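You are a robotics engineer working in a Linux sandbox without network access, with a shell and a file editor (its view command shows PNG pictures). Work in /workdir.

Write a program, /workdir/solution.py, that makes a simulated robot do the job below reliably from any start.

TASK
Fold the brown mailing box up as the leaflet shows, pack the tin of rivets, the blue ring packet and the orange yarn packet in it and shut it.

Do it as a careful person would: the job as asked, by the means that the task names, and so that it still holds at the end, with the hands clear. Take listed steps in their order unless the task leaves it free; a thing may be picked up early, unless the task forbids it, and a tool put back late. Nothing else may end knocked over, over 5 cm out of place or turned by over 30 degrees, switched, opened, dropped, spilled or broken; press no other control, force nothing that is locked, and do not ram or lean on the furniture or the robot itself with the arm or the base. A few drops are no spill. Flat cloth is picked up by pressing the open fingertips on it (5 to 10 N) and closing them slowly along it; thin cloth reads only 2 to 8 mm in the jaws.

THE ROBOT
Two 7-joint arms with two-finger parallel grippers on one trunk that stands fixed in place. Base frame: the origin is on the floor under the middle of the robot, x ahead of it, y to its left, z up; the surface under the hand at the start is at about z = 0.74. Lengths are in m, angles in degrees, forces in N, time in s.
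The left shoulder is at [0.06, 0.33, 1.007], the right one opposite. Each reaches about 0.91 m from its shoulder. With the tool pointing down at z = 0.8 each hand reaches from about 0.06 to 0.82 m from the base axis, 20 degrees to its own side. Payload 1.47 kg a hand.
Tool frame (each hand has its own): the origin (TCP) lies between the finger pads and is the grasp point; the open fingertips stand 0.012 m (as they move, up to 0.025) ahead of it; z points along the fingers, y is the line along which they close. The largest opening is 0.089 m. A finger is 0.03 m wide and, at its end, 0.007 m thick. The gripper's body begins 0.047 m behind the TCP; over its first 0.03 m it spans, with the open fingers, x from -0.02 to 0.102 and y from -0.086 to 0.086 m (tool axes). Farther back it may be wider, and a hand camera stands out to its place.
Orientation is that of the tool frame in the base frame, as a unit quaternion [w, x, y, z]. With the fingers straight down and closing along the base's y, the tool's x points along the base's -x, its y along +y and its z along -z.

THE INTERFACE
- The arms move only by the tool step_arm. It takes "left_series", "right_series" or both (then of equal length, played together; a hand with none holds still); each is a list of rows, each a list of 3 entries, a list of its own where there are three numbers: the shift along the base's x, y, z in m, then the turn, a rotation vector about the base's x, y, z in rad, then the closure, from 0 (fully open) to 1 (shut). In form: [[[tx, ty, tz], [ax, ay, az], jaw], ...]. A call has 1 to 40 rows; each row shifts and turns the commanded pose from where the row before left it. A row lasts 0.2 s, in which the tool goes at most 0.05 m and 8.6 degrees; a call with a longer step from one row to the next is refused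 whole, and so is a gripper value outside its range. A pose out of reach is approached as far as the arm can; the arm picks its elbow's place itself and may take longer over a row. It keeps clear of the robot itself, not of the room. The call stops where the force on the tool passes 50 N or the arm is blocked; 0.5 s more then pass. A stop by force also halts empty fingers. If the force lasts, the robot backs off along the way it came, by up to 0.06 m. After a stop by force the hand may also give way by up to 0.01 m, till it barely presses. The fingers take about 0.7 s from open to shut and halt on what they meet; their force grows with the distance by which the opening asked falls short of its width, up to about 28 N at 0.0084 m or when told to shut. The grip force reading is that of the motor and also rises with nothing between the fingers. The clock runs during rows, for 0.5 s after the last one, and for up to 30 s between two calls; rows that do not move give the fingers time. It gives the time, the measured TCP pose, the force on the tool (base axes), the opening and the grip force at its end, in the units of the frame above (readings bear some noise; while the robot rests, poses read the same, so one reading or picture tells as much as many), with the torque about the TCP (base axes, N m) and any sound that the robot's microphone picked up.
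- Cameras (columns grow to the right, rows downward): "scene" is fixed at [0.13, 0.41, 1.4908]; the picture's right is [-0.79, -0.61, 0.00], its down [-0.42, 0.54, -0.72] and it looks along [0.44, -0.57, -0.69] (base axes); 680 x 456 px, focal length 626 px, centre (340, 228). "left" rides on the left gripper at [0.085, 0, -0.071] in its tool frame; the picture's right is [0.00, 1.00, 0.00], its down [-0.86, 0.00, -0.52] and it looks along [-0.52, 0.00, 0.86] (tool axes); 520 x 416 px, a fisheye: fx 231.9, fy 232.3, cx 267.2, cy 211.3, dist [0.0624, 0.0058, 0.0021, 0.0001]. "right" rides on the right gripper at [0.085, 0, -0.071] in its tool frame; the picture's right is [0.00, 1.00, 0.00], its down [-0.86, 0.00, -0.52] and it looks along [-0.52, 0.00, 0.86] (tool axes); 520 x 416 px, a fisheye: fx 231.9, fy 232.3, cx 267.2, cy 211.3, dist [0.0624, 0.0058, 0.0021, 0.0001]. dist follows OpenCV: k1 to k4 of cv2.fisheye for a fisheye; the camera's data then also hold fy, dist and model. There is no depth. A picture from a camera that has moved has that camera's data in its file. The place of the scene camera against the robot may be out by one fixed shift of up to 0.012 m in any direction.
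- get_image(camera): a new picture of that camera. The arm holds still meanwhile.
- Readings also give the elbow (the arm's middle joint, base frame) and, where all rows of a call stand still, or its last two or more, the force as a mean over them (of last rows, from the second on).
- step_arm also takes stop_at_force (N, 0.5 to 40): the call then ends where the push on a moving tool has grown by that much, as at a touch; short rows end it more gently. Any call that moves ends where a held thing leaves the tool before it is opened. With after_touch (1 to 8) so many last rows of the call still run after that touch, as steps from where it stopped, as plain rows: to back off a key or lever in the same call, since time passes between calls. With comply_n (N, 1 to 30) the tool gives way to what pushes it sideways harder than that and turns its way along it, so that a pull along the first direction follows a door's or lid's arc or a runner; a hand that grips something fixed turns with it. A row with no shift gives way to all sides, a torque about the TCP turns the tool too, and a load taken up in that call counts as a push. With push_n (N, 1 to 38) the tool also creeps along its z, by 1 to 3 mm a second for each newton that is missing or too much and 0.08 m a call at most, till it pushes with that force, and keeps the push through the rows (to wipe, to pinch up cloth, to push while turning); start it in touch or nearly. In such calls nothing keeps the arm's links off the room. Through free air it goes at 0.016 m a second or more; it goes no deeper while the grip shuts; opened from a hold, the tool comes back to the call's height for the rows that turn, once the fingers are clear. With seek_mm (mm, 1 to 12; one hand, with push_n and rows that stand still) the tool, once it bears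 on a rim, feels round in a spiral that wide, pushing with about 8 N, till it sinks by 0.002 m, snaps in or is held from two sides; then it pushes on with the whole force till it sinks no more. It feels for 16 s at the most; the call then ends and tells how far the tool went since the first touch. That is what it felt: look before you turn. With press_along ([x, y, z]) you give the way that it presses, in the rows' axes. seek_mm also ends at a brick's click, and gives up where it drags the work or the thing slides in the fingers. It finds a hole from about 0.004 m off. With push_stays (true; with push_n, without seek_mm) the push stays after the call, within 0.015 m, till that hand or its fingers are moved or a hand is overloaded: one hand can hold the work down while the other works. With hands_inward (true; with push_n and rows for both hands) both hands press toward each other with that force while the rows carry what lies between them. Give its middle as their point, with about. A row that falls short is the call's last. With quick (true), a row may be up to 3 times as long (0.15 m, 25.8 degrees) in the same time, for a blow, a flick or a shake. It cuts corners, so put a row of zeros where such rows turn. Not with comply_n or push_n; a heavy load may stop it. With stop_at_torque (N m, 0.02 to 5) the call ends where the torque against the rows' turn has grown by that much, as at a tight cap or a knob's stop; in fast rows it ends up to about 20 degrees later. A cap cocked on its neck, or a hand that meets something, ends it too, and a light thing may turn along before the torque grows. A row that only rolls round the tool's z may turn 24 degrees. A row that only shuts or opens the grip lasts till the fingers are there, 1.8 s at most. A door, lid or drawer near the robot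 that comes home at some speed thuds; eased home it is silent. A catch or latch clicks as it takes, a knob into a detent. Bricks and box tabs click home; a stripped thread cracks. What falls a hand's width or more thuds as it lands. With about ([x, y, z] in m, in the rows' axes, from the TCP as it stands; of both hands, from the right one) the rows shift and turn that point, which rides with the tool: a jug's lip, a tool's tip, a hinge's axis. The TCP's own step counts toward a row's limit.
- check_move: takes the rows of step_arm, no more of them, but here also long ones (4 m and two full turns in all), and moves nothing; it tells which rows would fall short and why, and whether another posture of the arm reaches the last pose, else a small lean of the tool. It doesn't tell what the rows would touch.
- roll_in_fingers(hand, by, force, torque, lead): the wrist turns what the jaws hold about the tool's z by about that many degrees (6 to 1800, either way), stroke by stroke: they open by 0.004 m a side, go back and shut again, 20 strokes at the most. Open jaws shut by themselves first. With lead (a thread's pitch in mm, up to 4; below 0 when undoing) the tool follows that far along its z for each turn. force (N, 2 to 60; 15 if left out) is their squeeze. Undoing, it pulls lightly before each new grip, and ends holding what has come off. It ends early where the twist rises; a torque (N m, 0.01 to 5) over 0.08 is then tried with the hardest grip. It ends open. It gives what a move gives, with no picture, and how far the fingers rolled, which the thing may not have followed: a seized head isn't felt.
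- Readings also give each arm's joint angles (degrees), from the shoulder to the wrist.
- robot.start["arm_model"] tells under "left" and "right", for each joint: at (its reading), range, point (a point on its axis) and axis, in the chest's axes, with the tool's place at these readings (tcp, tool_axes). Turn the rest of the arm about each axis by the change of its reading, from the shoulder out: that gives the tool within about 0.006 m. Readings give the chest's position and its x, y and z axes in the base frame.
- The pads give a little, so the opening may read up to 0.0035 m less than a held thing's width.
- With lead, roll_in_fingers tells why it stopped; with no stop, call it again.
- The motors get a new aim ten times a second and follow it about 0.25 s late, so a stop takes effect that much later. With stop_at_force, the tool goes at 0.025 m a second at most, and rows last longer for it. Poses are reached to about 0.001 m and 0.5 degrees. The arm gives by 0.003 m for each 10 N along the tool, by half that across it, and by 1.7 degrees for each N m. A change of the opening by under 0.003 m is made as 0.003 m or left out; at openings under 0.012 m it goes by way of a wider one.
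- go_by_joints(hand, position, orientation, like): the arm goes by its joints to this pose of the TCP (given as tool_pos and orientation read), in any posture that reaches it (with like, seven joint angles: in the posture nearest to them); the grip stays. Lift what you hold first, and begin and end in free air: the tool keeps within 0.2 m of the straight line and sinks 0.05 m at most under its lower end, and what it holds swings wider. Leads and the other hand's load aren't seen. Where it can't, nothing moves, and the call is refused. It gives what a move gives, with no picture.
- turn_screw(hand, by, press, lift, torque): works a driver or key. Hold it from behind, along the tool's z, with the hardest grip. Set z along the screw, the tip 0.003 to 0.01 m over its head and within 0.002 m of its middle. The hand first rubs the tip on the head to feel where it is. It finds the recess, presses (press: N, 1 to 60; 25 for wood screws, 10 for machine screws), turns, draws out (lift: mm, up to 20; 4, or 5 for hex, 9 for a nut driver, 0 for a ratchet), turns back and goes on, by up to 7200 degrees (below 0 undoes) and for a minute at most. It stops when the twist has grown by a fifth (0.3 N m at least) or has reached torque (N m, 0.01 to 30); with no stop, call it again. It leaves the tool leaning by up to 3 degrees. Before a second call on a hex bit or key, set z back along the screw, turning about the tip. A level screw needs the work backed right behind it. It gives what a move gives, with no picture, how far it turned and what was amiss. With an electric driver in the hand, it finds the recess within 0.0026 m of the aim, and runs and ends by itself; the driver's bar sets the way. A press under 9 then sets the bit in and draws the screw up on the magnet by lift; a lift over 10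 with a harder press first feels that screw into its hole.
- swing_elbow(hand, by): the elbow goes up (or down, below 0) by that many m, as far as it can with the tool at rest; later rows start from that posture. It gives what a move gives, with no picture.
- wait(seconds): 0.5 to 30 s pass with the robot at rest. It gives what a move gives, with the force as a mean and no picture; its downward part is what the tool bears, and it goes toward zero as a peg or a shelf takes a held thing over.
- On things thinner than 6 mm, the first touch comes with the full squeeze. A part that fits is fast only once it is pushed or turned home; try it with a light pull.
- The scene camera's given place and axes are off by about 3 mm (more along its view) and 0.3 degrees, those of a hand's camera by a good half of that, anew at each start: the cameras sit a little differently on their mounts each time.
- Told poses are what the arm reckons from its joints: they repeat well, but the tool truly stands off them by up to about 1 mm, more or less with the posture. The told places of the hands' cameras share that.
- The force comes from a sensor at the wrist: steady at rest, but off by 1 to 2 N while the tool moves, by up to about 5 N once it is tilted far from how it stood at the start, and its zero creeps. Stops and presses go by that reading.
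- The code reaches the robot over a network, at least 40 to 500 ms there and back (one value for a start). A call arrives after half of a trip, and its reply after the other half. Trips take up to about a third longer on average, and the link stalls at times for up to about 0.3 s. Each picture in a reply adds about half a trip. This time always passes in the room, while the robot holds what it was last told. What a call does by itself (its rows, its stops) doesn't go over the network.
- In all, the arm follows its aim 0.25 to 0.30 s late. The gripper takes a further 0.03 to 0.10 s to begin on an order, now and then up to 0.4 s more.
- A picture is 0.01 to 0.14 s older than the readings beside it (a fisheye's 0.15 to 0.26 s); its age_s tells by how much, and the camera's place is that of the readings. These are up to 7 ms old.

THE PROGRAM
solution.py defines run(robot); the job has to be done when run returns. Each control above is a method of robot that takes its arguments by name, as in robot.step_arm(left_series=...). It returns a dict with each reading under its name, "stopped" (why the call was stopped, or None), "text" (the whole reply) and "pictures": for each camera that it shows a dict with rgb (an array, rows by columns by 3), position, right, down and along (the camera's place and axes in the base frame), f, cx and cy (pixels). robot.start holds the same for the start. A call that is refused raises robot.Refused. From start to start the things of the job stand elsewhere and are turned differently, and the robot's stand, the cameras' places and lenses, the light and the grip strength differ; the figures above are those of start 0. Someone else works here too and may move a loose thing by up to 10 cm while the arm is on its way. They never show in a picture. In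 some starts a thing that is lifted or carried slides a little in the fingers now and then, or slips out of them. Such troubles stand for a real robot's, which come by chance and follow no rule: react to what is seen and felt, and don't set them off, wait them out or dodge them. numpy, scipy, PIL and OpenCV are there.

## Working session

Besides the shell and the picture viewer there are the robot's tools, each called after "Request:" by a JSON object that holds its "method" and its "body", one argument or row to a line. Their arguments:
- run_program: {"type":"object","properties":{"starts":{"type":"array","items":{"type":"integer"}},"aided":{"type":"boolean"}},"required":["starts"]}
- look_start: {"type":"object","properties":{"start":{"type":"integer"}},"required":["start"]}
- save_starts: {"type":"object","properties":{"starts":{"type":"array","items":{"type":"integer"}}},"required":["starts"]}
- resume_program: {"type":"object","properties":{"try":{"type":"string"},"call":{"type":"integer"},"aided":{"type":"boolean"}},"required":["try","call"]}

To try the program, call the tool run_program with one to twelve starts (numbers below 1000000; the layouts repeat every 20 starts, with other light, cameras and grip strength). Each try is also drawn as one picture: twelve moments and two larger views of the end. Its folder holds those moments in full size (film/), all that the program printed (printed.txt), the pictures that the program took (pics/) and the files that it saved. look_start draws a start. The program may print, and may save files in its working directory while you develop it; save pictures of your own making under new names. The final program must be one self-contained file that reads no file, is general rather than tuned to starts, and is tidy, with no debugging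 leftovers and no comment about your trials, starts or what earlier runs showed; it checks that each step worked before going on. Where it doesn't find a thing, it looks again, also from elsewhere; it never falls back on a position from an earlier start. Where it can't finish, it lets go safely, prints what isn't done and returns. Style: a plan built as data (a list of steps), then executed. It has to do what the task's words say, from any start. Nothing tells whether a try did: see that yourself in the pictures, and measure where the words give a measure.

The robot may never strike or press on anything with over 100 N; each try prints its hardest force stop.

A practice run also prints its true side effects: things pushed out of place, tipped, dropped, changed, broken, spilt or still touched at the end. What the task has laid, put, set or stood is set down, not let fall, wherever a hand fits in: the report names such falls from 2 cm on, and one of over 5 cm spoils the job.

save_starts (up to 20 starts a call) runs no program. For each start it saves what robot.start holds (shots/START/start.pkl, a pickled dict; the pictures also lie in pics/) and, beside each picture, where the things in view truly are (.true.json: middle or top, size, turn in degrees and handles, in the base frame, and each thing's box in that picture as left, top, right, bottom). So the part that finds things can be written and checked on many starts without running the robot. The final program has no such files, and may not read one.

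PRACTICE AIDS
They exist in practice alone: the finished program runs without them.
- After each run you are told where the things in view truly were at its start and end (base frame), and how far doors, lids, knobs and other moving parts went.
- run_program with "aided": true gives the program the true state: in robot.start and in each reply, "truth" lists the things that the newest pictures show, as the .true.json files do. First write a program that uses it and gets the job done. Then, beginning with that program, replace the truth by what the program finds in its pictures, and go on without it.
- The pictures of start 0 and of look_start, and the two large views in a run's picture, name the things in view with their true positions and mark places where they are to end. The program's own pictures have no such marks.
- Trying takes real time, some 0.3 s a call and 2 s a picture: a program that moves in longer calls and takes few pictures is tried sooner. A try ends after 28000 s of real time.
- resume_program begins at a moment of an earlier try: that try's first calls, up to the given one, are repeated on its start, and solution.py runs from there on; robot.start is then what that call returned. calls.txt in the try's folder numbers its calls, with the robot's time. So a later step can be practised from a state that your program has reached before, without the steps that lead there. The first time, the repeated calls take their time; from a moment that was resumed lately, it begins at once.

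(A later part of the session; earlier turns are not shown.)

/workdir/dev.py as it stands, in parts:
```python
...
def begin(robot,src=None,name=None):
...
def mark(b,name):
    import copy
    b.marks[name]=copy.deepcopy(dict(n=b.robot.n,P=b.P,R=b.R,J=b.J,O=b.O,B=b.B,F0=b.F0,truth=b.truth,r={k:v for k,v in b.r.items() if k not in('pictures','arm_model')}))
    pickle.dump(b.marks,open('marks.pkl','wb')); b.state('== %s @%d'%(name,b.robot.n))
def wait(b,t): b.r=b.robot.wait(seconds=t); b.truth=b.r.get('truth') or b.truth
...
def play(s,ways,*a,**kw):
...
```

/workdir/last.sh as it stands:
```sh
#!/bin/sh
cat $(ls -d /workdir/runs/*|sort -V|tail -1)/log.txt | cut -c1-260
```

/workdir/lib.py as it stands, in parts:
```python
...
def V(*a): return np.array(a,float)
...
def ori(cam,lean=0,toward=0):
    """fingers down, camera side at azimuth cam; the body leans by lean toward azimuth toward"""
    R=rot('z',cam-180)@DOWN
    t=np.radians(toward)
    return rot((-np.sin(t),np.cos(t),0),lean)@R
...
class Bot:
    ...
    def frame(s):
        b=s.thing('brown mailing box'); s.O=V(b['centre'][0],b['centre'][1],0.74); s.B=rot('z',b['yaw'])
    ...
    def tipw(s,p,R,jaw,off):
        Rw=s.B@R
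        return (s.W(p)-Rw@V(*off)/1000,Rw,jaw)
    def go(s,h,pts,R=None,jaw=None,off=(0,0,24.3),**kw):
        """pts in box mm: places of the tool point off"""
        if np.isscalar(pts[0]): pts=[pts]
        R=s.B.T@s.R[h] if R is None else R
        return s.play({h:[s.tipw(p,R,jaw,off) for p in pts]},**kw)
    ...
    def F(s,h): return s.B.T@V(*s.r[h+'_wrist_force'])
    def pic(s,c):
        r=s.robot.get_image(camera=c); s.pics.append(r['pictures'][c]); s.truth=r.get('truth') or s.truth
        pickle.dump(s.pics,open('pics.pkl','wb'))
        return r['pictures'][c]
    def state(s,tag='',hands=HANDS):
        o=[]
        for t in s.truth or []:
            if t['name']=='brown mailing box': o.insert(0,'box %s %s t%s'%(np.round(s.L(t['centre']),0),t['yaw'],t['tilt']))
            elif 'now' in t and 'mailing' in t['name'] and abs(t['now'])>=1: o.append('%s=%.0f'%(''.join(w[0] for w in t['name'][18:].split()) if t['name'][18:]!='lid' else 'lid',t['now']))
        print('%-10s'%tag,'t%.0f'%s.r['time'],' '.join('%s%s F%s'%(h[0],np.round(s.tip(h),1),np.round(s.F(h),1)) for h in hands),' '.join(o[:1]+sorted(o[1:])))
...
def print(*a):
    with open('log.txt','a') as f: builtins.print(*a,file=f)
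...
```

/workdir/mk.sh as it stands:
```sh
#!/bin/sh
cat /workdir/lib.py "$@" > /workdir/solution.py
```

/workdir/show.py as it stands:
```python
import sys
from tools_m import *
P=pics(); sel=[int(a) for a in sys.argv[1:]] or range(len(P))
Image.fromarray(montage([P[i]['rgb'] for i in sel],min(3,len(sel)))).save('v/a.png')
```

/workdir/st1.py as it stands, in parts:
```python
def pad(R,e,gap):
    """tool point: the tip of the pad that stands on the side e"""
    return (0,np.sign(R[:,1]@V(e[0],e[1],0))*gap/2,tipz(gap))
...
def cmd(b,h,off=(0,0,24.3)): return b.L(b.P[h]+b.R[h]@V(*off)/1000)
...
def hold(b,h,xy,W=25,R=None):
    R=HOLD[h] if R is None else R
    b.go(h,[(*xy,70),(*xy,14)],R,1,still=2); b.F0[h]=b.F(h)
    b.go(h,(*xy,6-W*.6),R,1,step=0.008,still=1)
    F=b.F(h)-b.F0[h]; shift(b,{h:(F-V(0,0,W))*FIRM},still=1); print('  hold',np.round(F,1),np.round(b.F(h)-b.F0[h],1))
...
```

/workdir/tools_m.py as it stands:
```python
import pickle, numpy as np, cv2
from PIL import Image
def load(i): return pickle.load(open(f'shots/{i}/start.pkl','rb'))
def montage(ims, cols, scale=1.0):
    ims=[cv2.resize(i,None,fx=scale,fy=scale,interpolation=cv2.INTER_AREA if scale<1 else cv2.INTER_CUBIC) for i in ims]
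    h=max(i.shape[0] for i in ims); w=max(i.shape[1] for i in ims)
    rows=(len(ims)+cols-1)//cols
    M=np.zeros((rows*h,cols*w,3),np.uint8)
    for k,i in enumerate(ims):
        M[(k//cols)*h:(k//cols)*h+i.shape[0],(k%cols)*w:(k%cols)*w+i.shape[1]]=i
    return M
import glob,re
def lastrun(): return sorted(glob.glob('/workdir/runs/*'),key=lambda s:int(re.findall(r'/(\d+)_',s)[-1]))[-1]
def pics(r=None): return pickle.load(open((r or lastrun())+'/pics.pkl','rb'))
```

```bash
cd /workdir; ./last.sh; python3 show.py
```

```text
firm       t171 r[-7.1 78.3 23.6] F[-2.1  0.4 13.3] box [0. 0. 1.] 180.0 t0 fw=35 iw=1 lbe=80 lfe=88 ls=92 rbe=81 rfe=88 rs=92 wt=29
firm       t172 r[-9.3 77.8 21.5] F[-3.9  0.5 13.3] box [0. 0. 1.] 180.0 t0 fw=35 iw=1 lbe=80 lfe=88 ls=92 rbe=81 rfe=88 rs=92 wt=29
roll -135 56 t176 l[  -0.8 -159.2   54.4] F[0. 0. 0.] r[-9.2 77.7 21.2] F[-3.8 -0.  13. ] box [1. 0. 1.] 180.0 t0 fw=44 iw=2 lbe=80 lfe=88 ls=92 rbe=81 rfe=88 rs=92 wt=32
roll -108 66 t177 l[  -0.4 -132.1   63.8] F[-0.1 -0.4  0.1] r[-9.1 77.9 21.1] F[-3.9  0.2 12.9] box [1. 0. 2.] 180.0 t0 fw=62 iw=3 lbe=81 lfe=89 ls=92 rbe=81 rfe=89 rs=92 wt=35
roll -78 65 t179 l[  -0.2 -102.3   63.4] F[-0.7 -1.2  0.3] r[-9.2 78.1 20.8] F[-4.   0.1 12.9] box [1. 0. 2.] 180.0 t0 fw=81 iw=4 lbe=81 lfe=89 ls=92 rbe=81 rfe=89 rs=92 wt=43
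roll -55 58 t181 l[ -1.  -79.2  57. ] F[-0.3 -1.8  1.6] r[-9.1 77.9 20.8] F[-3.8 -0.  12.7] box [1. 0. 1.] 180.0 t0 fw=90 iw=7 lbe=81 lfe=90 ls=92 rbe=81 rfe=90 rs=92 wt=50
roll -44 50 t182 l[ -0.6 -68.6  48.8] F[-0.3 -2.5  1.8] r[-9.  78.  20.8] F[-3.6 -0.  12.8] box [2. 0. 1.] 180.0 t0 fw=90 iw=9 lbe=81 lfe=90 ls=92 rbe=81 rfe=90 rs=92 wt=60
roll -41 42 t183 l[ -0.5 -64.   42.3] F[-0.3 -0.5  3.2] r[-9.  78.  20.7] F[-3.7  0.1 12.6] box [2. 0. 1.] 180.0 t0 fw=90 iw=10 lbe=81 lfe=90 ls=92 rbe=81 rfe=90 rs=92 wt=66
roll -41 34 t184 l[ -0.7 -58.8  37.1] F[-0.1  1.8  5.4] r[-8.9 78.  20.7] F[-3.8 -0.  12.6] box [2. 0. 1.] 180.0 t0 fw=89 iw=12 lbe=81 lfe=90 ls=92 rbe=81 rfe=90 rs=92 wt=72
roll -45 26 t185 l[ -1.7 -61.6  33.1] F[ 1.5 -2.2 11.1] r[-8.8 78.  20.7] F[-3.8  0.1 12.5] box [2. 0. 1.] 180.0 t0 fw=89 iw=13 lbe=81 lfe=90 ls=92 rbe=82 rfe=90 rs=92 wt=74
roll -52 19 t187 l[ -2.7 -66.2  24.7] F[-0.3 -4.3  8.9] r[-8.5 78.1 20.3] F[-3.6  0.4 12.2] box [2. 2. 1.] 180.0 t0 fw=90 iw=5 lbe=83 lfe=90 ls=92 rbe=82 rfe=90 rs=92 wt=66
roll -58 16 t188 l[ -2.7 -66.6  24.3] F[-0.6 -2.  11. ] r[-8.5 78.1 20.3] F[-3.5  0.3 12.3] box [2. 2. 1.] 180.0 t0 fw=90 iw=6 lbe=83 lfe=90 ls=92 rbe=82 rfe=90 rs=92 wt=66
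roll -62 14 t189 l[ -2.8 -67.3  23.4] F[-0.6 -0.7 12.7] r[-8.5 78.1 20.3] F[-3.5  0.3 12.3] box [2. 2. 1.] 180.0 t0 fw=89 iw=4 lbe=83 lfe=90 ls=92 rbe=82 rfe=90 rs=92 wt=72
roll -68 13 t190 l[ -2.8 -69.5  23. ] F[-0.9  0.4 12.4] r[-8.4 78.1 20.3] F[-3.5  0.2 12.3] box [2. 2. 1.] 180.0 t0 fw=86 iw=4 lbe=83 lfe=90 ls=92 rbe=82 rfe=90 rs=92 wt=78
pinch 32.9 t192 l[ -2.8 -69.5  22.8] F[-0.9  0.3 12.3] r[-8.4 78.1 20.3] F[-3.4  0.3 12.3] box [2. 2. 1.] 180.0 t0 fw=86 iw=4 lbe=83 lfe=90 ls=92 rbe=82 rfe=90 rs=92 wt=79
== rolled @93 t192 l[ -2.8 -69.5  22.8] F[-0.9  0.3 12.3] r[-8.4 78.1 20.3] F[-3.4  0.3 12.3] box [2. 2. 1.] 180.0 t0 fw=86 iw=4 lbe=83 lfe=90 ls=92 rbe=82 rfe=90 rs=92 wt=79
STOPPED stopped in row 2 (right hand): the held thing left the tool; the commanded pose is now the measured one
   NOTE ['stopped in row 2 (right hand): the held thing left the tool; the commanded pose is now the measured one']
free       t197 l[ -0.8 -73.3  99.6] F[-0.3  0.1 -0.5] r[-0.1 79.9 98.2] F[ 0.3 -0.1 -0.5] box [7. 2. 1.] 179.0 t0 fw=51 iw=1 lbe=78 lfe=78 ls=75 rbe=79 rfe=79 rs=77 wt=43
== front @98 t197 l[ -0.8 -73.3  99.6] F[-0.3  0.1 -0.5] r[-0.1 79.9 98.2] F[ 0.3 -0.1 -0.5] box [7. 2. 1.] 179.0 t0 fw=51 iw=1 lbe=78 lfe=78 ls=75 rbe=79 rfe=79 rs=77 wt=43
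```

View /workdir/v/a.png

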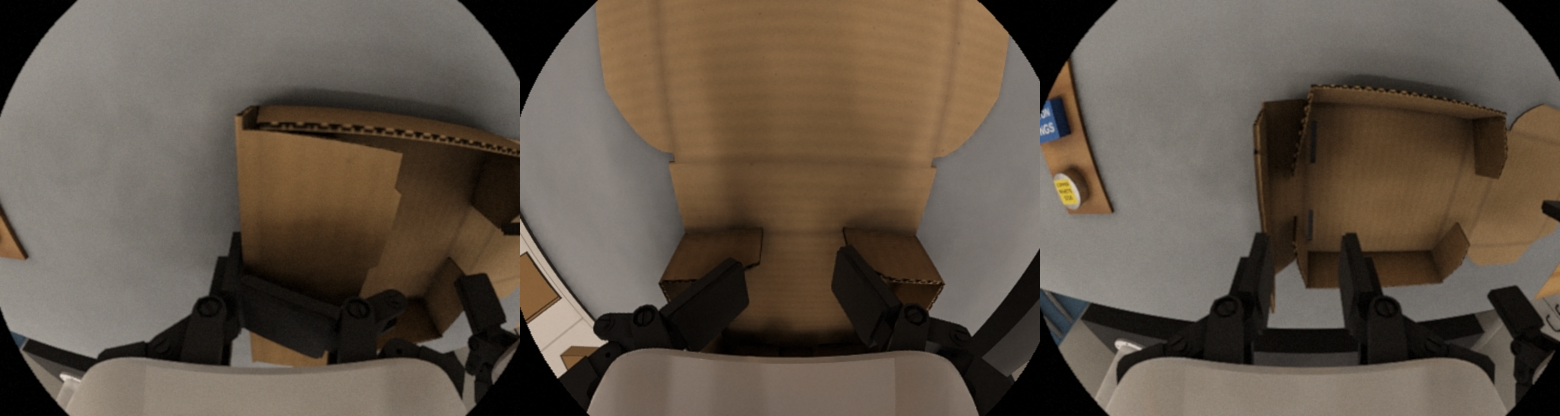

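```bash
cd /workdir
cat > st3.py <<'E'
def jaws(b,h,R,pts,**kw):
    """pts: (place of the pad tip on the +y side, gap)"""
    w=[]
    for p,g in pts: w.append(b.tipw(p,R,1-max(g,0)/88.8,pad(R,(0,1),g)))
    return b.play({h:w},**kw)
def rollover(b):
    R=ori(270)
    b.go('left',[(0,-165,110),(0,-165,52)],R,1)
    for y,z in ((-138,60),(-110,70),(-80,68),(-58,58),(-42,48),(-24,42),(-21,34),(-25,26),(-33,17),(-44,11),(-52,9),(-58,9)):
        b.go('left',(0,y,z),step=0.008,still=1); b.state('roll %d %d'%(y,z))
E
cat > e1.py <<'E'
def run(robot):
    b=begin(robot,'025','frontup'); b.frame()
    b.go('right',[(0,25,20),(0,38,20)]); hold(b,'right',(0,38),20); b.frame()
    rollover(b); mark(b,'rolled')
    b.pic('left'); b.pic('right')
    b.go('left',[(0,-35,14),(0,-35,100)],step=0.02); b.state('free'); mark(b,'front')
    b.pic('left')
E
./mk.sh dev.py st1.py st2.py st3.py e1.py
```

```text
(no output)
```

Request:
{"method": "resume_program", "body": {
  "try": "025_start14",
  "call": 71,
  "aided": true
}}

```text
start 14: the program ran to its end; ended at 192 s after 21 calls; force stops 0; side effects: spares box back is still touched; picture: runs/027_start14/film.png
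truly, at the start (base frame, m): brown mailing box middle [0.496, -0.154, 0.741], turned -180.0 degrees; tin of rivets middle [0.502, 0.196, 0.754], turned -89.0 degrees; brown mailing box inside top [0.496, -0.156, 0.743], turned -180.0 degrees; blue ring packet middle [0.582, 0.197, 0.754], turned -89.0 degrees; orange yarn packet middle [0.66, 0.198, 0.754], turned -89.0 degrees; brown mailing box right side middle [0.397, -0.155, 0.741], turned to -0.0 degrees (shut 90.0, open 0.0); brown mailing box right back ear middle [0.398, -0.253, 0.741], turned to 0.0 degrees (shut 90.0, open 0.0); brown mailing box back wall middle [0.497, -0.253, 0.741], turned to -0.0 degrees (shut 90.0, open 0.0); brown mailing box right front ear middle [0.396, -0.053, 0.741], turned to -0.0 degrees (shut 90.0, open 0.0); brown mailing box front wall middle [0.496, -0.055, 0.741], turned to -0.0 degrees (shut 90.0, open 0.0); brown mailing box wall top middle [0.495, -0.029, 0.741], turned to -0.0 degrees (shut 90.0, open 0.0); brown mailing box left side middle [0.595, -0.153, 0.741], turned to -0.0 degrees (shut 90.0, open 0.0); brown mailing box right lid wing middle [0.408, -0.351, 0.741], turned to 0.0 degrees (shut 90.0, open 0.0); brown mailing box inner wall middle [0.495, -0.003, 0.741], turned to 0.0 degrees (shut 90.0, open 0.0); brown mailing box left back ear middle [0.596, -0.252, 0.741], turned to 0.0 degrees (shut 90.0, open 0.0); brown mailing box lid middle [0.497, -0.347, 0.741], turned to 0.0 degrees (shut 90.0, open 0.0)
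truly, at the end (base frame, m): brown mailing box middle [0.494, -0.095, 0.741], turned -179.0 degrees; brown mailing box inside top [0.494, -0.097, 0.743], turned -179.0 degrees; blue ring packet middle [0.582, 0.197, 0.754], turned -89.0 degrees; orange yarn packet middle [0.66, 0.198, 0.754], turned -89.0 degrees; brown mailing box back wall middle [0.495, -0.195, 0.741], turned to -0.0 degrees (shut 90.0, open 0.0); brown mailing box left back ear middle [0.553, -0.173, 0.77], turned to 77.9 degrees (shut 90.0, open 0.0); brown mailing box right back ear middle [0.438, -0.175, 0.769], turned to 78.6 degrees (shut 90.0, open 0.0); brown mailing box lid middle [0.497, -0.289, 0.741], turned to 0.0 degrees (shut 90.0, open 0.0); brown mailing box inner wall middle [0.492, -0.006, 0.803], turned to 20.9 degrees (shut 90.0, open 0.0); brown mailing box left lid wing middle [0.586, -0.29, 0.742], turned to 0.0 degrees (shut 90.0, open 0.0); brown mailing box left side middle [0.576, -0.094, 0.763], turned to 74.6 degrees (shut 90.0, open 0.0); brown mailing box right side middle [0.412, -0.097, 0.764], turned to 77.1 degrees (shut 90.0, open 0.0); brown mailing box right lid wing middle [0.408, -0.293, 0.742], turned to 0.0 degrees (shut 90.0, open 0.0); brown mailing box left front ear middle [0.548, -0.015, 0.771], turned to 78.1 degrees (shut 90.0, open 0.0); brown mailing box wall top middle [0.492, 0.007, 0.782], turned to 47.8 degrees (shut 90.0, open 0.0); brown mailing box right front ear middle [0.438, -0.018, 0.77], turned to 78.9 degrees (shut 90.0, open 0.0)
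truly, parts that move: brown mailing box right side turns from 90 (shut) to 0 (open) degrees: -0 at the start, -0 to 84.3 on the way, 77.1 at the end; brown mailing box right back ear turns from 90 (shut) to 0 (open) degrees: 0 at the start, 0 to 79 on the way, 78.6 at the end; brown mailing box back wall turns from 90 (shut) to 0 (open) degrees: -0 at the start, -0 to 0.3 on the way, -0 at the end; brown mailing box right front ear turns from 90 (shut) to 0 (open) degrees: -0 at the start, -0 to 137.6 on the way, 78.9 at the end; brown mailing box front wall turns from 90 (shut) to 0 (open) degrees: -0 at the start, -0 to 96.4 on the way, 54.3 at the end; brown mailing box wall top turns from 90 (shut) to 0 (open) degrees: -0 at the start, -0 to 59.7 on the way, 47.8 at the end; brown mailing box left side turns from 90 (shut) to 0 (open) degrees: -0 at the start, -0 to 84.3 on the way, 74.6 at the end; brown mailing box right lid wing turns from 90 (shut) to 0 (open) degrees: 0 at the start, 0 to 0 on the way, 0 at the end
```

```bash
cd /workdir; ./last.sh; python3 show.py
```

```text
  hold [10.1  0.9 29.6] [-2.1 -1.  16.7]
roll -138 60 t171 l[  -0.2 -138.6   60.1] F[ 0.  -0.1  0. ] r[-3.2 38.1  8.2] F[-1.9 -0.6 17. ] box [0. 0. 1.] 180.0 t0 fw=44 iw=1 lbe=78 lfe=78 ls=70 rbe=79 rfe=79 rs=73 wt=30
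roll -110 70 t173 l[  -0.4 -111.    69.9] F[ 0.5 -0.9  0.4] r[-3.2 38.1  8.2] F[-2.  -0.6 17.1] box [0. 0. 1.] 180.0 t0 fw=62 iw=2 lbe=78 lfe=78 ls=70 rbe=79 rfe=79 rs=73 wt=34
roll -80 68 t174 l[ -0.6 -81.4  68.3] F[-0.9 -1.4  0.8] r[-3.2 38.1  8.2] F[-1.7 -0.7 17.2] box [0. 0. 1.] 180.0 t0 fw=82 iw=5 lbe=78 lfe=91 ls=70 rbe=79 rfe=90 rs=73 wt=44
roll -58 58 t176 l[ -0.9 -61.3  59. ] F[ 1.6 -4.7  4.1] r[-3.2 38.2  8.2] F[-1.9 -0.5 16.9] box [0. 0. 1.] 180.0 t0 fw=96 iw=8 lbe=78 lfe=117 ls=75 rbe=79 rfe=118 rs=75 wt=53
roll -42 48 t178 l[ -4.2 -48.   56.5] F[  2.6 -11.8  14.1] r[-3.3 39.8  8. ] F[-1.8  1.7 16.8] box [-0.  2.  1.] 179.0 t0 fw=96 iw=15 lbe=78 lfe=124 ls=77 rbe=79 rfe=125 rs=77 wt=57
roll -24 42 t179 l[ -7.1 -28.4  55.1] F[ -0.4 -10.4  17.7] r[-3.3 40.2  8. ] F[-1.9  2.1 16.7] box [-1.  2.  1.] 179.0 t0 fw=96 iw=29 lbe=78 lfe=125 ls=78 rbe=79 rfe=126 rs=78 wt=48
roll -21 34 t180 l[ -7.5 -27.6  53.3] F[  5.7 -17.9  28.2] r[-3.5 40.6  8.1] F[-2.3  2.9 16.1] box [-1.  3.  1.] 179.0 t0 fw=96 iw=34 lbe=78 lfe=126 ls=79 rbe=79 rfe=126 rs=79 wt=46
roll -25 26 t182 l[ -7.6 -27.4  51.7] F[  6.7 -15.5  35.8] r[-3.5 40.9  8.1] F[-2.6  3.  15.8] box [-1.  3.  1.] 179.0 t0 fw=96 iw=37 lbe=78 lfe=126 ls=80 rbe=79 rfe=127 rs=80 wt=46
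roll -33 17 t183 l[ -7.7 -27.5  50.7] F[ 6.4 -7.4 42.6] r[-3.5 40.9  8.1] F[-2.9  3.  15.8] box [-1.  3.  1.] 179.0 t0 fw=95 iw=37 lbe=78 lfe=127 ls=80 rbe=79 rfe=128 rs=80 wt=48
STOPPED stopped in row 3 (left hand): the arm was blocked; the commanded pose is now the measured one
   NOTE ['stopped in row 3 (left hand): the arm was blocked; the commanded pose is now the measured one']
roll -44 11 t184 l[ -7.9 -27.3  52. ] F[ 0.4 -1.4  3. ] r[-3.8 41.   8.6] F[1.4 0.1 3.6] box [-1.  3.  1.] 179.0 t0 fw=94 iw=32 lbe=78 lfe=125 ls=81 rbe=79 rfe=124 rs=81 wt=52
STOPPED stopped in row 8 (left hand): the arm was blocked; the commanded pose is now the measured one
   NOTE ['stopped in row 8 (left hand): the arm was blocked; the commanded pose is now the measured one']
roll -52 9 t187 l[ -7.5 -28.8  50.6] F[ 0.8 -1.7  4.2] r[-3.6 40.8  8.8] F[-0.7 -0.1  1.1] box [-1.  3.  1.] 179.0 t0 fw=92 iw=30 lbe=78 lfe=114 ls=84 rbe=79 rfe=111 rs=84 wt=60
roll -58 9 t189 l[  0. -58.   7.] F[ 0.2  0.2 -0.2] r[-3.7 40.9  8.8] F[0.1 0.3 1.1] box [  4. -57.   1.] -179.0 t0 fw=54 iw=21 lbe=78 lfe=78 ls=75 rbe=79 rfe=79 rs=77 wt=48
== rolled @88 t189 l[  0. -58.   7.] F[ 0.2  0.2 -0.2] r[-3.7 40.9  8.8] F[0.1 0.3 1.1] box [  4. -57.   1.] -179.0 t0 fw=54 iw=21 lbe=78 lfe=78 ls=75 rbe=79 rfe=79 rs=77 wt=48
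free       t192 l[ -0.2 -35.6  98.2] F[-0.1  0.2 -0.3] r[-3.7 40.9  8.8] F[-0.1  0.1  1.1] box [  4. -57.   1.] -179.0 t0 fw=54 iw=21 lbe=78 ls=75 rbe=79 rfe=79 rs=77 wt=48
== front @91 t192 l[ -0.2 -35.6  98.2] F[-0.1  0.2 -0.3] r[-3.7 40.9  8.8] F[-0.1  0.1  1.1] box [  4. -57.   1.] -179.0 t0 fw=54 iw=21 lbe=78 ls=75 rbe=79 rfe=79 rs=77 wt=48
```

View /workdir/v/a.png

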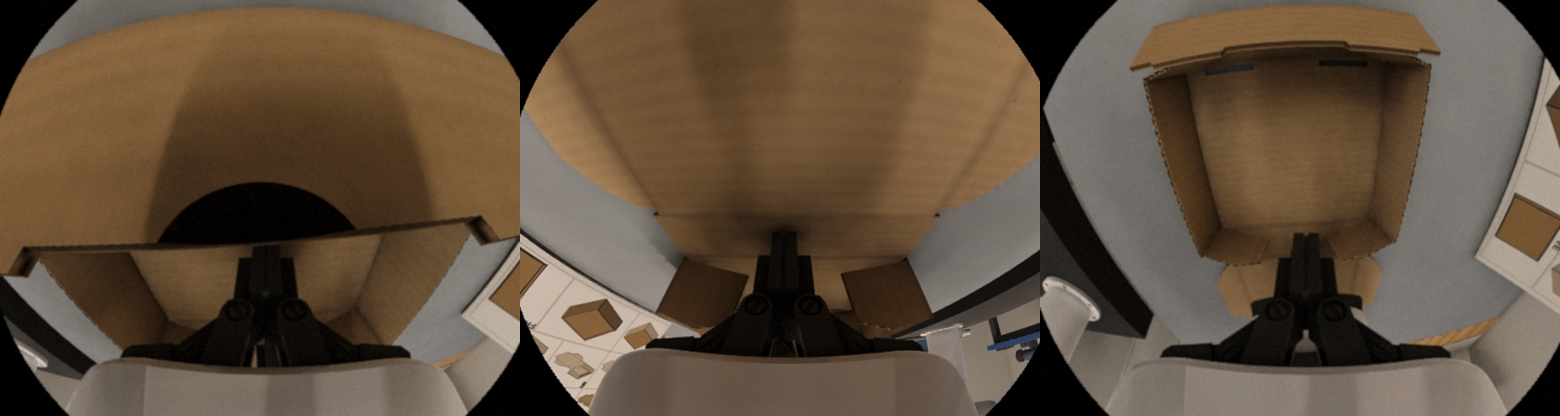

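```bash
cd /workdir
cat >> st3.py <<'E'
def press_ears(b,zs):
    R=ori(90); Y=79; off=(0,0,12.3)
    b.go('right',[(0,Y,85),(0,Y,58)],R,0,off=off,still=3); b.F0['right']=b.F('right'); M0=V(*b.r['right_wrist_torque'])
    for z in zs:
        b.go('right',(0,Y,z),R,0,off=off,step=0.004,still=2); b.state('press %.0f'%z,('right',)); print('     M',np.round(b.B.T@(V(*b.r['right_wrist_torque'])-M0),2),b.r['right_finger_gap'])
E
cat > e1.py <<'E'
def run(robot):
    b=begin(robot,'025','frontup'); b.frame()
    b.go('right',[(0,25,20),(0,25,85)]); b.frame()
    b.go('left',(0,-100,150),ori(270),1)
    press_ears(b,(46,42,38,34,30,26)); mark(b,'pressed'); b.frame(); b.pic('right')
    rollover(b); mark(b,'rolled')
    b.pic('left'); b.pic('right')
    b.go('left',[(0,-35,14),(0,-35,100)],step=0.02); b.state('free'); b.go('right',(0,79,100)); mark(b,'front')
    b.pic('left')
E
./mk.sh dev.py st1.py st2.py st3.py e1.py
```

```text
(no output)
```

Request:
{"method": "resume_program", "body": {
  "try": "025_start14",
  "call": 71,
  "aided": true
}}

```text
start 14: the program ran to its end; ended at 198 s after 28 calls; force stops 0; side effects: none; picture: runs/028_start14/film.png
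truly, at the start (base frame, m): brown mailing box middle [0.496, -0.154, 0.741], turned -180.0 degrees; tin of rivets middle [0.502, 0.196, 0.754], turned -89.0 degrees; brown mailing box inside top [0.496, -0.156, 0.743], turned -180.0 degrees; blue ring packet middle [0.582, 0.197, 0.754], turned -89.0 degrees; orange yarn packet middle [0.66, 0.198, 0.754], turned -89.0 degrees; brown mailing box right side middle [0.397, -0.155, 0.741], turned to -0.0 degrees (shut 90.0, open 0.0); brown mailing box right back ear middle [0.398, -0.253, 0.741], turned to 0.0 degrees (shut 90.0, open 0.0); brown mailing box back wall middle [0.497, -0.253, 0.741], turned to -0.0 degrees (shut 90.0, open 0.0); brown mailing box right front ear middle [0.396, -0.053, 0.741], turned to -0.0 degrees (shut 90.0, open 0.0); brown mailing box front wall middle [0.496, -0.055, 0.741], turned to -0.0 degrees (shut 90.0, open 0.0); brown mailing box wall top middle [0.495, -0.029, 0.741], turned to -0.0 degrees (shut 90.0, open 0.0); brown mailing box left side middle [0.595, -0.153, 0.741], turned to -0.0 degrees (shut 90.0, open 0.0); brown mailing box right lid wing middle [0.408, -0.351, 0.741], turned to 0.0 degrees (shut 90.0, open 0.0); brown mailing box inner wall middle [0.495, -0.003, 0.741], turned to 0.0 degrees (shut 90.0, open 0.0); brown mailing box left back ear middle [0.596, -0.252, 0.741], turned to 0.0 degrees (shut 90.0, open 0.0); brown mailing box lid middle [0.497, -0.347, 0.741], turned to 0.0 degrees (shut 90.0, open 0.0)
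truly, at the end (base frame, m): brown mailing box middle [0.493, -0.14, 0.741], turned 179.0 degrees; tin of rivets middle [0.502, 0.196, 0.754], turned -89.0 degrees; brown mailing box inside top [0.493, -0.142, 0.743], turned 179.0 degrees; blue ring packet middle [0.582, 0.197, 0.754], turned -89.0 degrees; orange yarn packet middle [0.66, 0.198, 0.754], turned -89.0 degrees; brown mailing box inner wall middle [0.495, -0.053, 0.798], turned to 31.3 degrees (shut 90.0, open 0.0); brown mailing box left back ear middle [0.553, -0.226, 0.769], turned to 62.5 degrees (shut 90.0, open 0.0); brown mailing box right back ear middle [0.433, -0.224, 0.768], turned to 64.2 degrees (shut 90.0, open 0.0); brown mailing box wall top middle [0.495, -0.036, 0.78], turned to 55.6 degrees (shut 90.0, open 0.0); brown mailing box left front ear middle [0.55, -0.062, 0.771], turned to 78.1 degrees (shut 90.0, open 0.0); brown mailing box back wall middle [0.492, -0.24, 0.742], turned to 0.0 degrees (shut 90.0, open 0.0); brown mailing box right front ear middle [0.441, -0.061, 0.77], turned to 78.9 degrees (shut 90.0, open 0.0); brown mailing box front wall middle [0.495, -0.049, 0.759], turned to 50.2 degrees (shut 90.0, open 0.0); brown mailing box left side middle [0.576, -0.142, 0.763], turned to 74.7 degrees (shut 90.0, open 0.0); brown mailing box right side middle [0.412, -0.139, 0.764], turned to 77.1 degrees (shut 90.0, open 0.0); brown mailing box lid middle [0.49, -0.334, 0.742], turned to -0.0 degrees (shut 90.0, open 0.0)
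truly, parts that move: brown mailing box right side turns from 90 (shut) to 0 (open) degrees: -0 at the start, -0 to 92.1 on the way, 77.1 at the end; brown mailing box right back ear turns from 90 (shut) to 0 (open) degrees: 0 at the start, 0 to 79.8 on the way, 64.2 at the end; brown mailing box back wall turns from 90 (shut) to 0 (open) degrees: -0 at the start, -0 to 2.1 on the way, 0 at the end; brown mailing box right front ear turns from 90 (shut) to 0 (open) degrees: -0 at the start, -0 to 89.9 on the way, 78.9 at the end; brown mailing box front wall turns from 90 (shut) to 0 (open) degrees: -0 at the start, -0 to 90.5 on the way, 50.2 at the end; brown mailing box wall top turns from 90 (shut) to 0 (open) degrees: -0 at the start, -0 to 98.1 on the way, 55.6 at the end; brown mailing box left side turns from 90 (shut) to 0 (open) degrees: -0 at the start, -0 to 92 on the way, 74.7 at the end; brown mailing box right lid wing turns from 90 (shut) to 0 (open) degrees: 0 at the start, 0 to 0 on the way, 0 at the end
```

```bash
cd /workdir; ./last.sh; python3 show.py 0 1 3
```

```text
press 46   t169 r[-2.2 79.3 35.9] F[-0.3  0.5  4. ] box [0. 0. 1.] 180.0 t0 fw=39 iw=1 lbe=78 lfe=78 ls=74 rbe=79 rfe=79 rs=76 wt=29
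     M [ 0.03  0.02 -0.02] 0.0895
press 42   t170 r[-1.8 79.3 32.1] F[-0.5  0.6  3.8] box [0. 0. 1.] 180.0 t0 fw=39 iw=1 lbe=78 lfe=78 ls=79 rbe=79 rfe=79 rs=80 wt=29
     M [ 0.01 -0.02 -0.03] 0.09
press 38   t172 r[-2.4 79.2 28.3] F[-0.1  0.6  4.3] box [0. 0. 1.] 180.0 t0 fw=37 iw=1 lbe=78 lfe=78 ls=83 rbe=79 rfe=79 rs=85 wt=29
     M [ 0.06 -0.02 -0.02] 0.0905
press 34   t173 r[-2.6 79.1 25. ] F[-0.4  0.6  5. ] box [0. 0. 1.] 180.0 t0 fw=35 iw=1 lbe=78 lfe=81 ls=86 rbe=79 rfe=84 rs=89 wt=29
     M [ 0.03  0.   -0.02] 0.0907
press 30   t174 r[-3.  78.6 22.1] F[-0.1 -0.2  7.3] box [0. 0. 1.] 180.0 t0 fw=35 iw=1 lbe=79 lfe=85 ls=89 rbe=79 rfe=88 rs=92 wt=29
     M [ 0.08  0.   -0.01] 0.0907
press 26   t176 r[-2.  78.7 20.8] F[ 4.9  0.8 14.8] box [0. 0. 1.] 180.0 t0 fw=35 iw=1 lbe=79 lfe=87 ls=91 rbe=79 rfe=88 rs=92 wt=29
     M [ 0.07 -0.16 -0.02] 0.0912
== pressed @80 t176 l[  -0.6 -100.4  149. ] F[-0.   0.6 -0.4] r[-2.  78.7 20.8] F[ 4.9  0.8 14.8] box [0. 0. 1.] 180.0 t0 fw=35 iw=1 lbe=79 lfe=87 ls=91 rbe=79 rfe=88 rs=92 wt=29
roll -138 60 t179 l[  -0.6 -138.    59.6] F[-0.5 -0.1 -0.1] r[-2.1 78.5 20.3] F[ 4.1  0.2 13.3] box [-1. -0.  1.] 180.0 t0 fw=44 iw=2 lbe=79 lfe=88 ls=92 rbe=80 rfe=88 rs=92 wt=31
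roll -110 70 t181 l[  -0.3 -109.9   69.4] F[ 0.5 -0.8  0. ] r[-2.3 78.6 20.3] F[ 3.3  0.4 12.8] box [-1. -0.  2.] 180.0 t0 fw=62 iw=2 lbe=79 lfe=89 ls=92 rbe=80 rfe=89 rs=92 wt=34
roll -80 68 t183 l[ -0.2 -79.9  67.6] F[ 0.  -1.   1.3] r[-2.5 78.4 20.3] F[ 3.1  0.2 13. ] box [-1. -0.  1.] 180.0 t0 fw=82 iw=5 lbe=79 lfe=89 ls=92 rbe=80 rfe=89 rs=92 wt=45
roll -58 58 t184 l[ -0.6 -59.1  58. ] F[-0.1 -2.6  2.1] r[-2.6 78.5 20.4] F[ 2.7  0.3 12.6] box [-1. -0.  1.] 180.0 t0 fw=90 iw=9 lbe=79 lfe=90 ls=92 rbe=80 rfe=90 rs=92 wt=64
roll -42 48 t186 l[ -1.1 -42.9  49.6] F[ 0.2 -2.7  4.3] r[-2.7 78.6 20.4] F[ 2.5  0.4 12.6] box [-1. -0.  1.] 180.0 t0 fw=90 iw=18 lbe=79 lfe=90 ls=92 rbe=80 rfe=90 rs=92 wt=72
   CLEARANCE -3
roll -24 42 t187 l[ -2.5 -26.3  45.5] F[ 0.9 -6.8  6.9] r[-4.5 80.6 19.5] F[-0.3  4.9  9.9] box [-1. -0.  1.] 180.0 t0 fw=89 iw=24 lbe=74 lfe=90 ls=92 rbe=77 rfe=90 rs=92 wt=74
   CLEARANCE -8
roll -21 34 t188 l[ -4.  -22.8  38.1] F[ 0.3 -7.5  7.4] r[-5.4 82.2 19.4] F[-1.8  7.3  8.7] box [-1. -0.  1.] 180.0 t0 fw=89 iw=32 lbe=71 lfe=90 ls=92 rbe=75 rfe=90 rs=92 wt=78
   CLEARANCE -7
roll -25 26 t190 l[ -2.6 -25.5  29.1] F[-0.7 -3.3  5.6] r[-5.3 81.9 19.2] F[-1.5  6.1  8.7] box [-1. -0.  1.] 180.0 t0 fw=89 iw=32 lbe=72 lfe=90 ls=92 rbe=76 rfe=90 rs=92 wt=91
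   CLEARANCE -3
roll -33 17 t191 l[ -0.4 -30.6  19.5] F[-1.1  1.5  3.5] r[-5.  79.4 19.5] F[-0.9  1.6  8.4] box [-1. -0.  1.] -180.0 t0 fw=89 iw=40 lbe=77 lfe=90 ls=92 rbe=79 rfe=90 rs=92 wt=98
   CLEARANCE 6
roll -44 11 t192 l[  0.3 -41.   12.1] F[-1.   3.   2.5] r[-4.6 78.7 19.3] F[-0.8  0.7  8.3] box [-1. -1.  1.] -180.0 t0 fw=89 iw=60 lbe=77 lfe=90 ls=92 rbe=79 rfe=90 rs=92 wt=98
roll -52 9 t193 l[  0.4 -47.2  12. ] F[0.2 4.8 4.3] r[-4.2 77.7 19.6] F[ 0.2 -0.7  8.7] box [ 0. -7.  1.] 180.0 t0 fw=89 iw=60 lbe=69 lfe=90 ls=92 rbe=72 rfe=90 rs=92 wt=98
roll -58 9 t194 l[  0.2 -52.   11.8] F[-1.5  6.   3.5] r[-4.4 77.6 19.9] F[ 0.1 -0.9  9.2] box [  0. -12.   1.] 179.0 t0 fw=89 iw=60 lbe=60 lfe=90 ls=92 rbe=66 rfe=90 rs=92 wt=98
== rolled @94 t194 l[  0.2 -52.   11.8] F[-1.5  6.   3.5] r[-4.4 77.6 19.9] F[ 0.1 -0.9  9.2] box [  0. -12.   1.] 179.0 t0 fw=89 iw=60 lbe=60 lfe=90 ls=92 rbe=66 rfe=90 rs=92 wt=98
   CLEARANCE 4
free       t197 l[ -0.1 -35.6  99. ] F[ 0.1  0.1 -0.5] r[-4.5 78.2 19.7] F[-0.3 -0.   8.4] box [  0. -13.   4.] 179.0 t2 bw=2 fw=50 iw=31 lbe=60 ls=92 rbe=65 rs=92 wt=56
   CLEARANCE 4
== front @98 t198 l[ -0.3 -34.8  99.6] F[-0.   0.2 -0.2] r[ -1.3  79.9 100.3] F[-0.4 -0.4 -0.4] box [  3. -12.   1.] 179.0 t0 fw=50 iw=31 lbe=62 ls=75 rbe=64 rs=77 wt=56
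```

View /workdir/v/a.png

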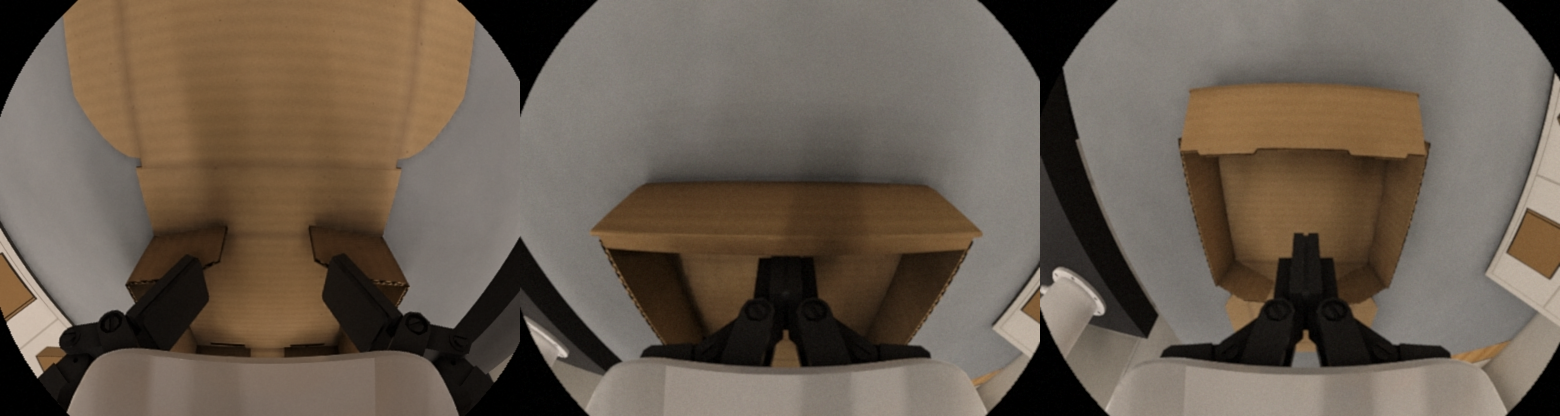

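```bash
cd /workdir; cat > st3.py <<'E'
def press_ears(b,zs):
    R=ori(90); Y=79; off=(0,0,12.3)
    b.go('right',[(0,Y,85),(0,Y,58)],R,0,off=off,still=3); b.F0['right']=b.F('right')
    b.go('right',[(0,Y,z) for z in zs],R,0,off=off,step=0.003,still=2); b.state('press',('right',))
def crease_hook(b):
    R=ori(270,12,-90)
    b.go('left',[(0,-165,110),(0,-165,50)],R,1)
    path=[(0,y,z) for y,z in ((-138,58),(-110,68),(-80,66),(-58,57),(-42,49),(-25,44),(-21,36),(-25,28),(-32,20),(-39,15))]
    b.go('left',path,step=0.006,still=1); b.state('hook'); wait(b,4)
    b.go('left',[(0,-28,26),(0,-22,40),(0,-30,58),(0,-55,76),(0,-75,90),(0,-110,110)],step=0.01); b.state('free')
def claw(b,pts,**kw):
    w=[]
    for y,z,lean,g in pts:
        R=ori(180,lean,-90); w.append(b.tipw((0,y,z),R,1-max(g,0)/88.8,pad(R,(0,-1),g)))
    return b.play({'left':w},**kw)
def lock(b):
    claw(b,[(-122,95,25,86),(-122,34,25,86)])
    for p in ((-100,37,25,78),(-80,38,25,62),(-79.5,34,20,50),(-79.5,24,15,46),(-79.5,16,10,37),(-79.5,11,5,26),(-79,9,0,18),(-78.5,9,0,10)):
        claw(b,[p],step=0.006,ang=3,still=2); b.state('g%.0f/%.0f f%.0f'%(p[3],b.r['left_finger_gap']*1000,b.r['left_finger_force']))
    b.go('left',cmd(b,'left'),None,1,still=4); b.state('pinch %.1f'%(b.r['left_finger_gap']*1000))
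E
cat > e1.py <<'E'
def run(robot):
    b=begin(robot,'028','pressed'); b.frame()
    crease_hook(b); mark(b,'hooked'); b.frame()
    lock(b); mark(b,'locked')
    b.pic('left'); b.pic('right')
    b.go('right',(0,79,100)); b.state('r free')
    b.go('left',cmd(b,'left'),None,0.6,still=3); b.go('left',(0,-73,100)); mark(b,'front')
    b.pic('left')
E
./mk.sh dev.py st1.py st2.py st3.py e1.py
```

```text
(no output)
```

Request:
{"method": "resume_program", "body": {
  "try": "028_start14",
  "call": 80,
  "aided": true
}}

```text
start 14: the program ran to its end; ended at 216 s after 20 calls; force stops 0; side effects: spares box front is still touched; spares box inner is still touched; picture: runs/029_start14/film.png
truly, at the start (base frame, m): brown mailing box middle [0.496, -0.154, 0.741], turned -180.0 degrees; tin of rivets middle [0.502, 0.196, 0.754], turned -89.0 degrees; brown mailing box inside top [0.496, -0.156, 0.743], turned -180.0 degrees; blue ring packet middle [0.582, 0.197, 0.754], turned -89.0 degrees; orange yarn packet middle [0.66, 0.198, 0.754], turned -89.0 degrees; brown mailing box right side middle [0.397, -0.155, 0.741], turned to -0.0 degrees (shut 90.0, open 0.0); brown mailing box right back ear middle [0.398, -0.253, 0.741], turned to 0.0 degrees (shut 90.0, open 0.0); brown mailing box back wall middle [0.497, -0.253, 0.741], turned to -0.0 degrees (shut 90.0, open 0.0); brown mailing box right front ear middle [0.396, -0.053, 0.741], turned to -0.0 degrees (shut 90.0, open 0.0); brown mailing box front wall middle [0.496, -0.055, 0.741], turned to -0.0 degrees (shut 90.0, open 0.0); brown mailing box wall top middle [0.495, -0.029, 0.741], turned to -0.0 degrees (shut 90.0, open 0.0); brown mailing box left side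 middle [0.595, -0.153, 0.741], turned to -0.0 degrees (shut 90.0, open 0.0); brown mailing box right lid wing middle [0.408, -0.351, 0.741], turned to 0.0 degrees (shut 90.0, open 0.0); brown mailing box inner wall middle [0.495, -0.003, 0.741], turned to 0.0 degrees (shut 90.0, open 0.0); brown mailing box left back ear middle [0.596, -0.252, 0.741], turned to 0.0 degrees (shut 90.0, open 0.0); brown mailing box lid middle [0.497, -0.347, 0.741], turned to 0.0 degrees (shut 90.0, open 0.0)
truly, at the end (base frame, m): brown mailing box middle [0.497, -0.133, 0.802], turned -180.0 degrees; tin of rivets middle [0.502, 0.196, 0.754], turned -89.0 degrees; brown mailing box inside top [0.497, -0.135, 0.803], turned -180.0 degrees; blue ring packet middle [0.582, 0.197, 0.754], turned -89.0 degrees; orange yarn packet middle [0.66, 0.198, 0.754], turned -89.0 degrees; brown mailing box wall top middle [0.497, -0.07, 0.866], turned to 71.8 degrees (shut 90.0, open 0.0); brown mailing box inner wall middle [0.497, -0.088, 0.85], turned to 55.7 degrees (shut 90.0, open 0.0); brown mailing box front wall middle [0.497, -0.063, 0.843], turned to 86.1 degrees (shut 90.0, open 0.0); brown mailing box left front ear middle [0.546, -0.067, 0.843], turned to 89.2 degrees (shut 90.0, open 0.0); brown mailing box left back ear middle [0.55, -0.214, 0.806], turned to 78.2 degrees (shut 90.0, open 0.0); brown mailing box right back ear middle [0.445, -0.215, 0.806], turned to 78.7 degrees (shut 90.0, open 0.0); brown mailing box back wall middle [0.497, -0.229, 0.778], turned to 1.9 degrees (shut 90.0, open 0.0); brown mailing box left side middle [0.575, -0.138, 0.824], turned to 87.0 degrees (shut 90.0, open 0.0); brown mailing box right side middle [0.419, -0.139, 0.824], turned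 to 87.1 degrees (shut 90.0, open 0.0); brown mailing box lid middle [0.498, -0.322, 0.761], turned to 2.1 degrees (shut 90.0, open 0.0); brown mailing box left lid wing middle [0.587, -0.324, 0.76], turned to 0.0 degrees (shut 90.0, open 0.0)
truly, parts that move: brown mailing box right side turns from 90 (shut) to 0 (open) degrees: -0 at the start, -0 to 92.1 on the way, 87.1 at the end; brown mailing box right back ear turns from 90 (shut) to 0 (open) degrees: 0 at the start, 0 to 80.8 on the way, 78.7 at the end; brown mailing box back wall turns from 90 (shut) to 0 (open) degrees: -0 at the start, -0 to 1.9 on the way, 1.9 at the end; brown mailing box right front ear turns from 90 (shut) to 0 (open) degrees: -0 at the start, -0 to 90.1 on the way, 89.6 at the end; brown mailing box front wall turns from 90 (shut) to 0 (open) degrees: -0 at the start, -0 to 89 on the way, 86.1 at the end; brown mailing box wall top turns from 90 (shut) to 0 (open) degrees: -0 at the start, -0 to 97.7 on the way, 71.8 at the end; brown mailing box left side turns from 90 (shut) to 0 (open) degrees: -0 at the start, -0 to 92 on the way, 87 at the end; brown mailing box right lid wing turns from 90 (shut) to 0 (open) degrees: 0 at the start, 0 to 0 on the way, -0 at the end
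```

```bash
cd /workdir; ./last.sh; python3 show.py
```

```text
hook       t185 l[ -0.2 -35.1  16.7] F[-1.   2.9  2.5] r[-2.7 78.5 20.5] F[ 2.7  0.4 13.3] box [-1. -0.  1.] 180.0 t0 fw=89 iw=52 lbe=79 lfe=90 ls=92 rbe=80 rfe=90 rs=92 wt=98
free       t194 l[  -0.2 -110.   109.2] F[ 0.5  0.5 -0.2] r[-3.  78.1 20.3] F[ 1.9 -0.2 12.5] box [-1. -0.  1.] -180.0 t0 fw=50 iw=28 lbe=79 lfe=89 ls=92 rbe=80 rfe=90 rs=92 wt=56
== hooked @84 t194 l[  -0.2 -110.   109.2] F[ 0.5  0.5 -0.2] r[-3.  78.1 20.3] F[ 1.9 -0.2 12.5] box [-1. -0.  1.] -180.0 t0 fw=50 iw=28 lbe=79 lfe=89 ls=92 rbe=80 rfe=90 rs=92 wt=56
g78/78 f0  t199 l[ -0.6 -61.1  44.9] F[-0.1  0.1 -0.6] r[-2.1 78.2 20.3] F[ 1.6 -0.5 12.3] box [-1.  0.  1.] -180.0 t0 fw=59 iw=28 lbe=79 lfe=89 ls=92 rbe=80 rfe=90 rs=92 wt=56
g62/62 f1  t201 l[ -0.8 -50.3  47.2] F[-0.8 -1.6  0.7] r[-2.1 78.2 20.3] F[ 1.7 -0.2 12.3] box [-1.  0.  1.] -180.0 t0 fw=86 iw=28 lbe=79 lfe=90 ls=92 rbe=80 rfe=90 rs=92 wt=56
g50/50 f0  t202 l[ -0.4 -55.2  40.4] F[ 0.7 -0.5  0.7] r[-2.2 78.3 20.3] F[ 1.4 -0.1 12.2] box [-1.  0.  1.] -180.0 t0 fw=86 iw=30 lbe=80 lfe=90 ls=92 rbe=81 rfe=90 rs=92 wt=64
g46/46 f0  t204 l[ -0.5 -56.6  28.6] F[0.9 1.3 0.4] r[-2.5 78.3 20.3] F[ 1.4 -0.2 12.2] box [-1.  0.  1.] -180.0 t0 fw=87 iw=37 lbe=80 lfe=90 ls=92 rbe=81 rfe=90 rs=92 wt=75
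g37/38 f1  t205 l[ -1.1 -61.4  19. ] F[-0.3  1.2  2. ] r[-2.5 78.3 20.5] F[ 1.5 -0.  12.6] box [-1.  0.  1.] -180.0 t0 fw=87 iw=47 lbe=80 lfe=90 ls=92 rbe=81 rfe=90 rs=92 wt=87
STOPPED stopped in row 4 (left hand): the held thing left the tool; the commanded pose is now the measured one
   NOTE ['stopped in row 4 (left hand): the held thing left the tool; the commanded pose is now the measured one']
g26/26 f1  t207 l[ -0.5 -65.5  13.6] F[-0.3  1.9  0.3] r[-2.5 78.6 21.8] F[-0.1  0.6  3.4] box [-1.  0.  1.] -180.0 t0 fw=88 iw=58 lbe=79 lfe=90 ls=91 rbe=80 rfe=90 rs=92 wt=94
g18/22 f10 t208 l[ -1.  -67.6  13.8] F[0.7 1.8 5. ] r[-2.9 78.6 22.1] F[-1.   0.3  3.2] box [-1.  0.  1.] -180.0 t0 fw=89 iw=61 lbe=79 lfe=90 ls=90 rbe=80 rfe=90 rs=92 wt=97
g10/20 f22 t209 l[ -0.6 -69.   13.7] F[0.9 3.  5.9] r[-2.9 78.4 22.2] F[-0.8  0.1  3.4] box [-1.  0.  1.] -180.0 t0 fw=88 iw=74 lbe=79 lfe=90 ls=90 rbe=80 rfe=90 rs=91 wt=89
pinch 19.9 t211 l[ -0.7 -69.   13.7] F[1.  2.9 5.5] r[-2.9 78.4 22.2] F[-0.7  0.1  3.2] box [-1.  0.  1.] -180.0 t0 fw=88 iw=74 lbe=79 lfe=90 ls=90 rbe=80 rfe=90 rs=91 wt=88
== locked @94 t211 l[ -0.7 -69.   13.7] F[1.  2.9 5.5] r[-2.9 78.4 22.2] F[-0.7  0.1  3.2] box [-1.  0.  1.] -180.0 t0 fw=88 iw=74 lbe=79 lfe=90 ls=90 rbe=80 rfe=90 rs=91 wt=88
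r free     t212 l[ -1.1 -69.7  13.8] F[0.3 2.2 5.6] r[ -3.   78.4 105.8] F[-0.  -0.4 -0.2] box [-1. -1.  1.] 180.0 t0 fw=88 iw=74 lbe=78 lfe=90 ls=89 rbe=79 rs=89 wt=88
== front @99 t216 l[  0.2 -73.6  99.4] F[ 0.1  0.1 -1.3] r[ -3.4  78.4 106.2] F[-0.4 -0.3 -0.3] box [ -0. -20.  62.] -180.0 t14 bw=2 fw=86 iw=56 lbe=78 lfe=89 lid=2 ls=87 rbe=79 rs=87 wt=72
```

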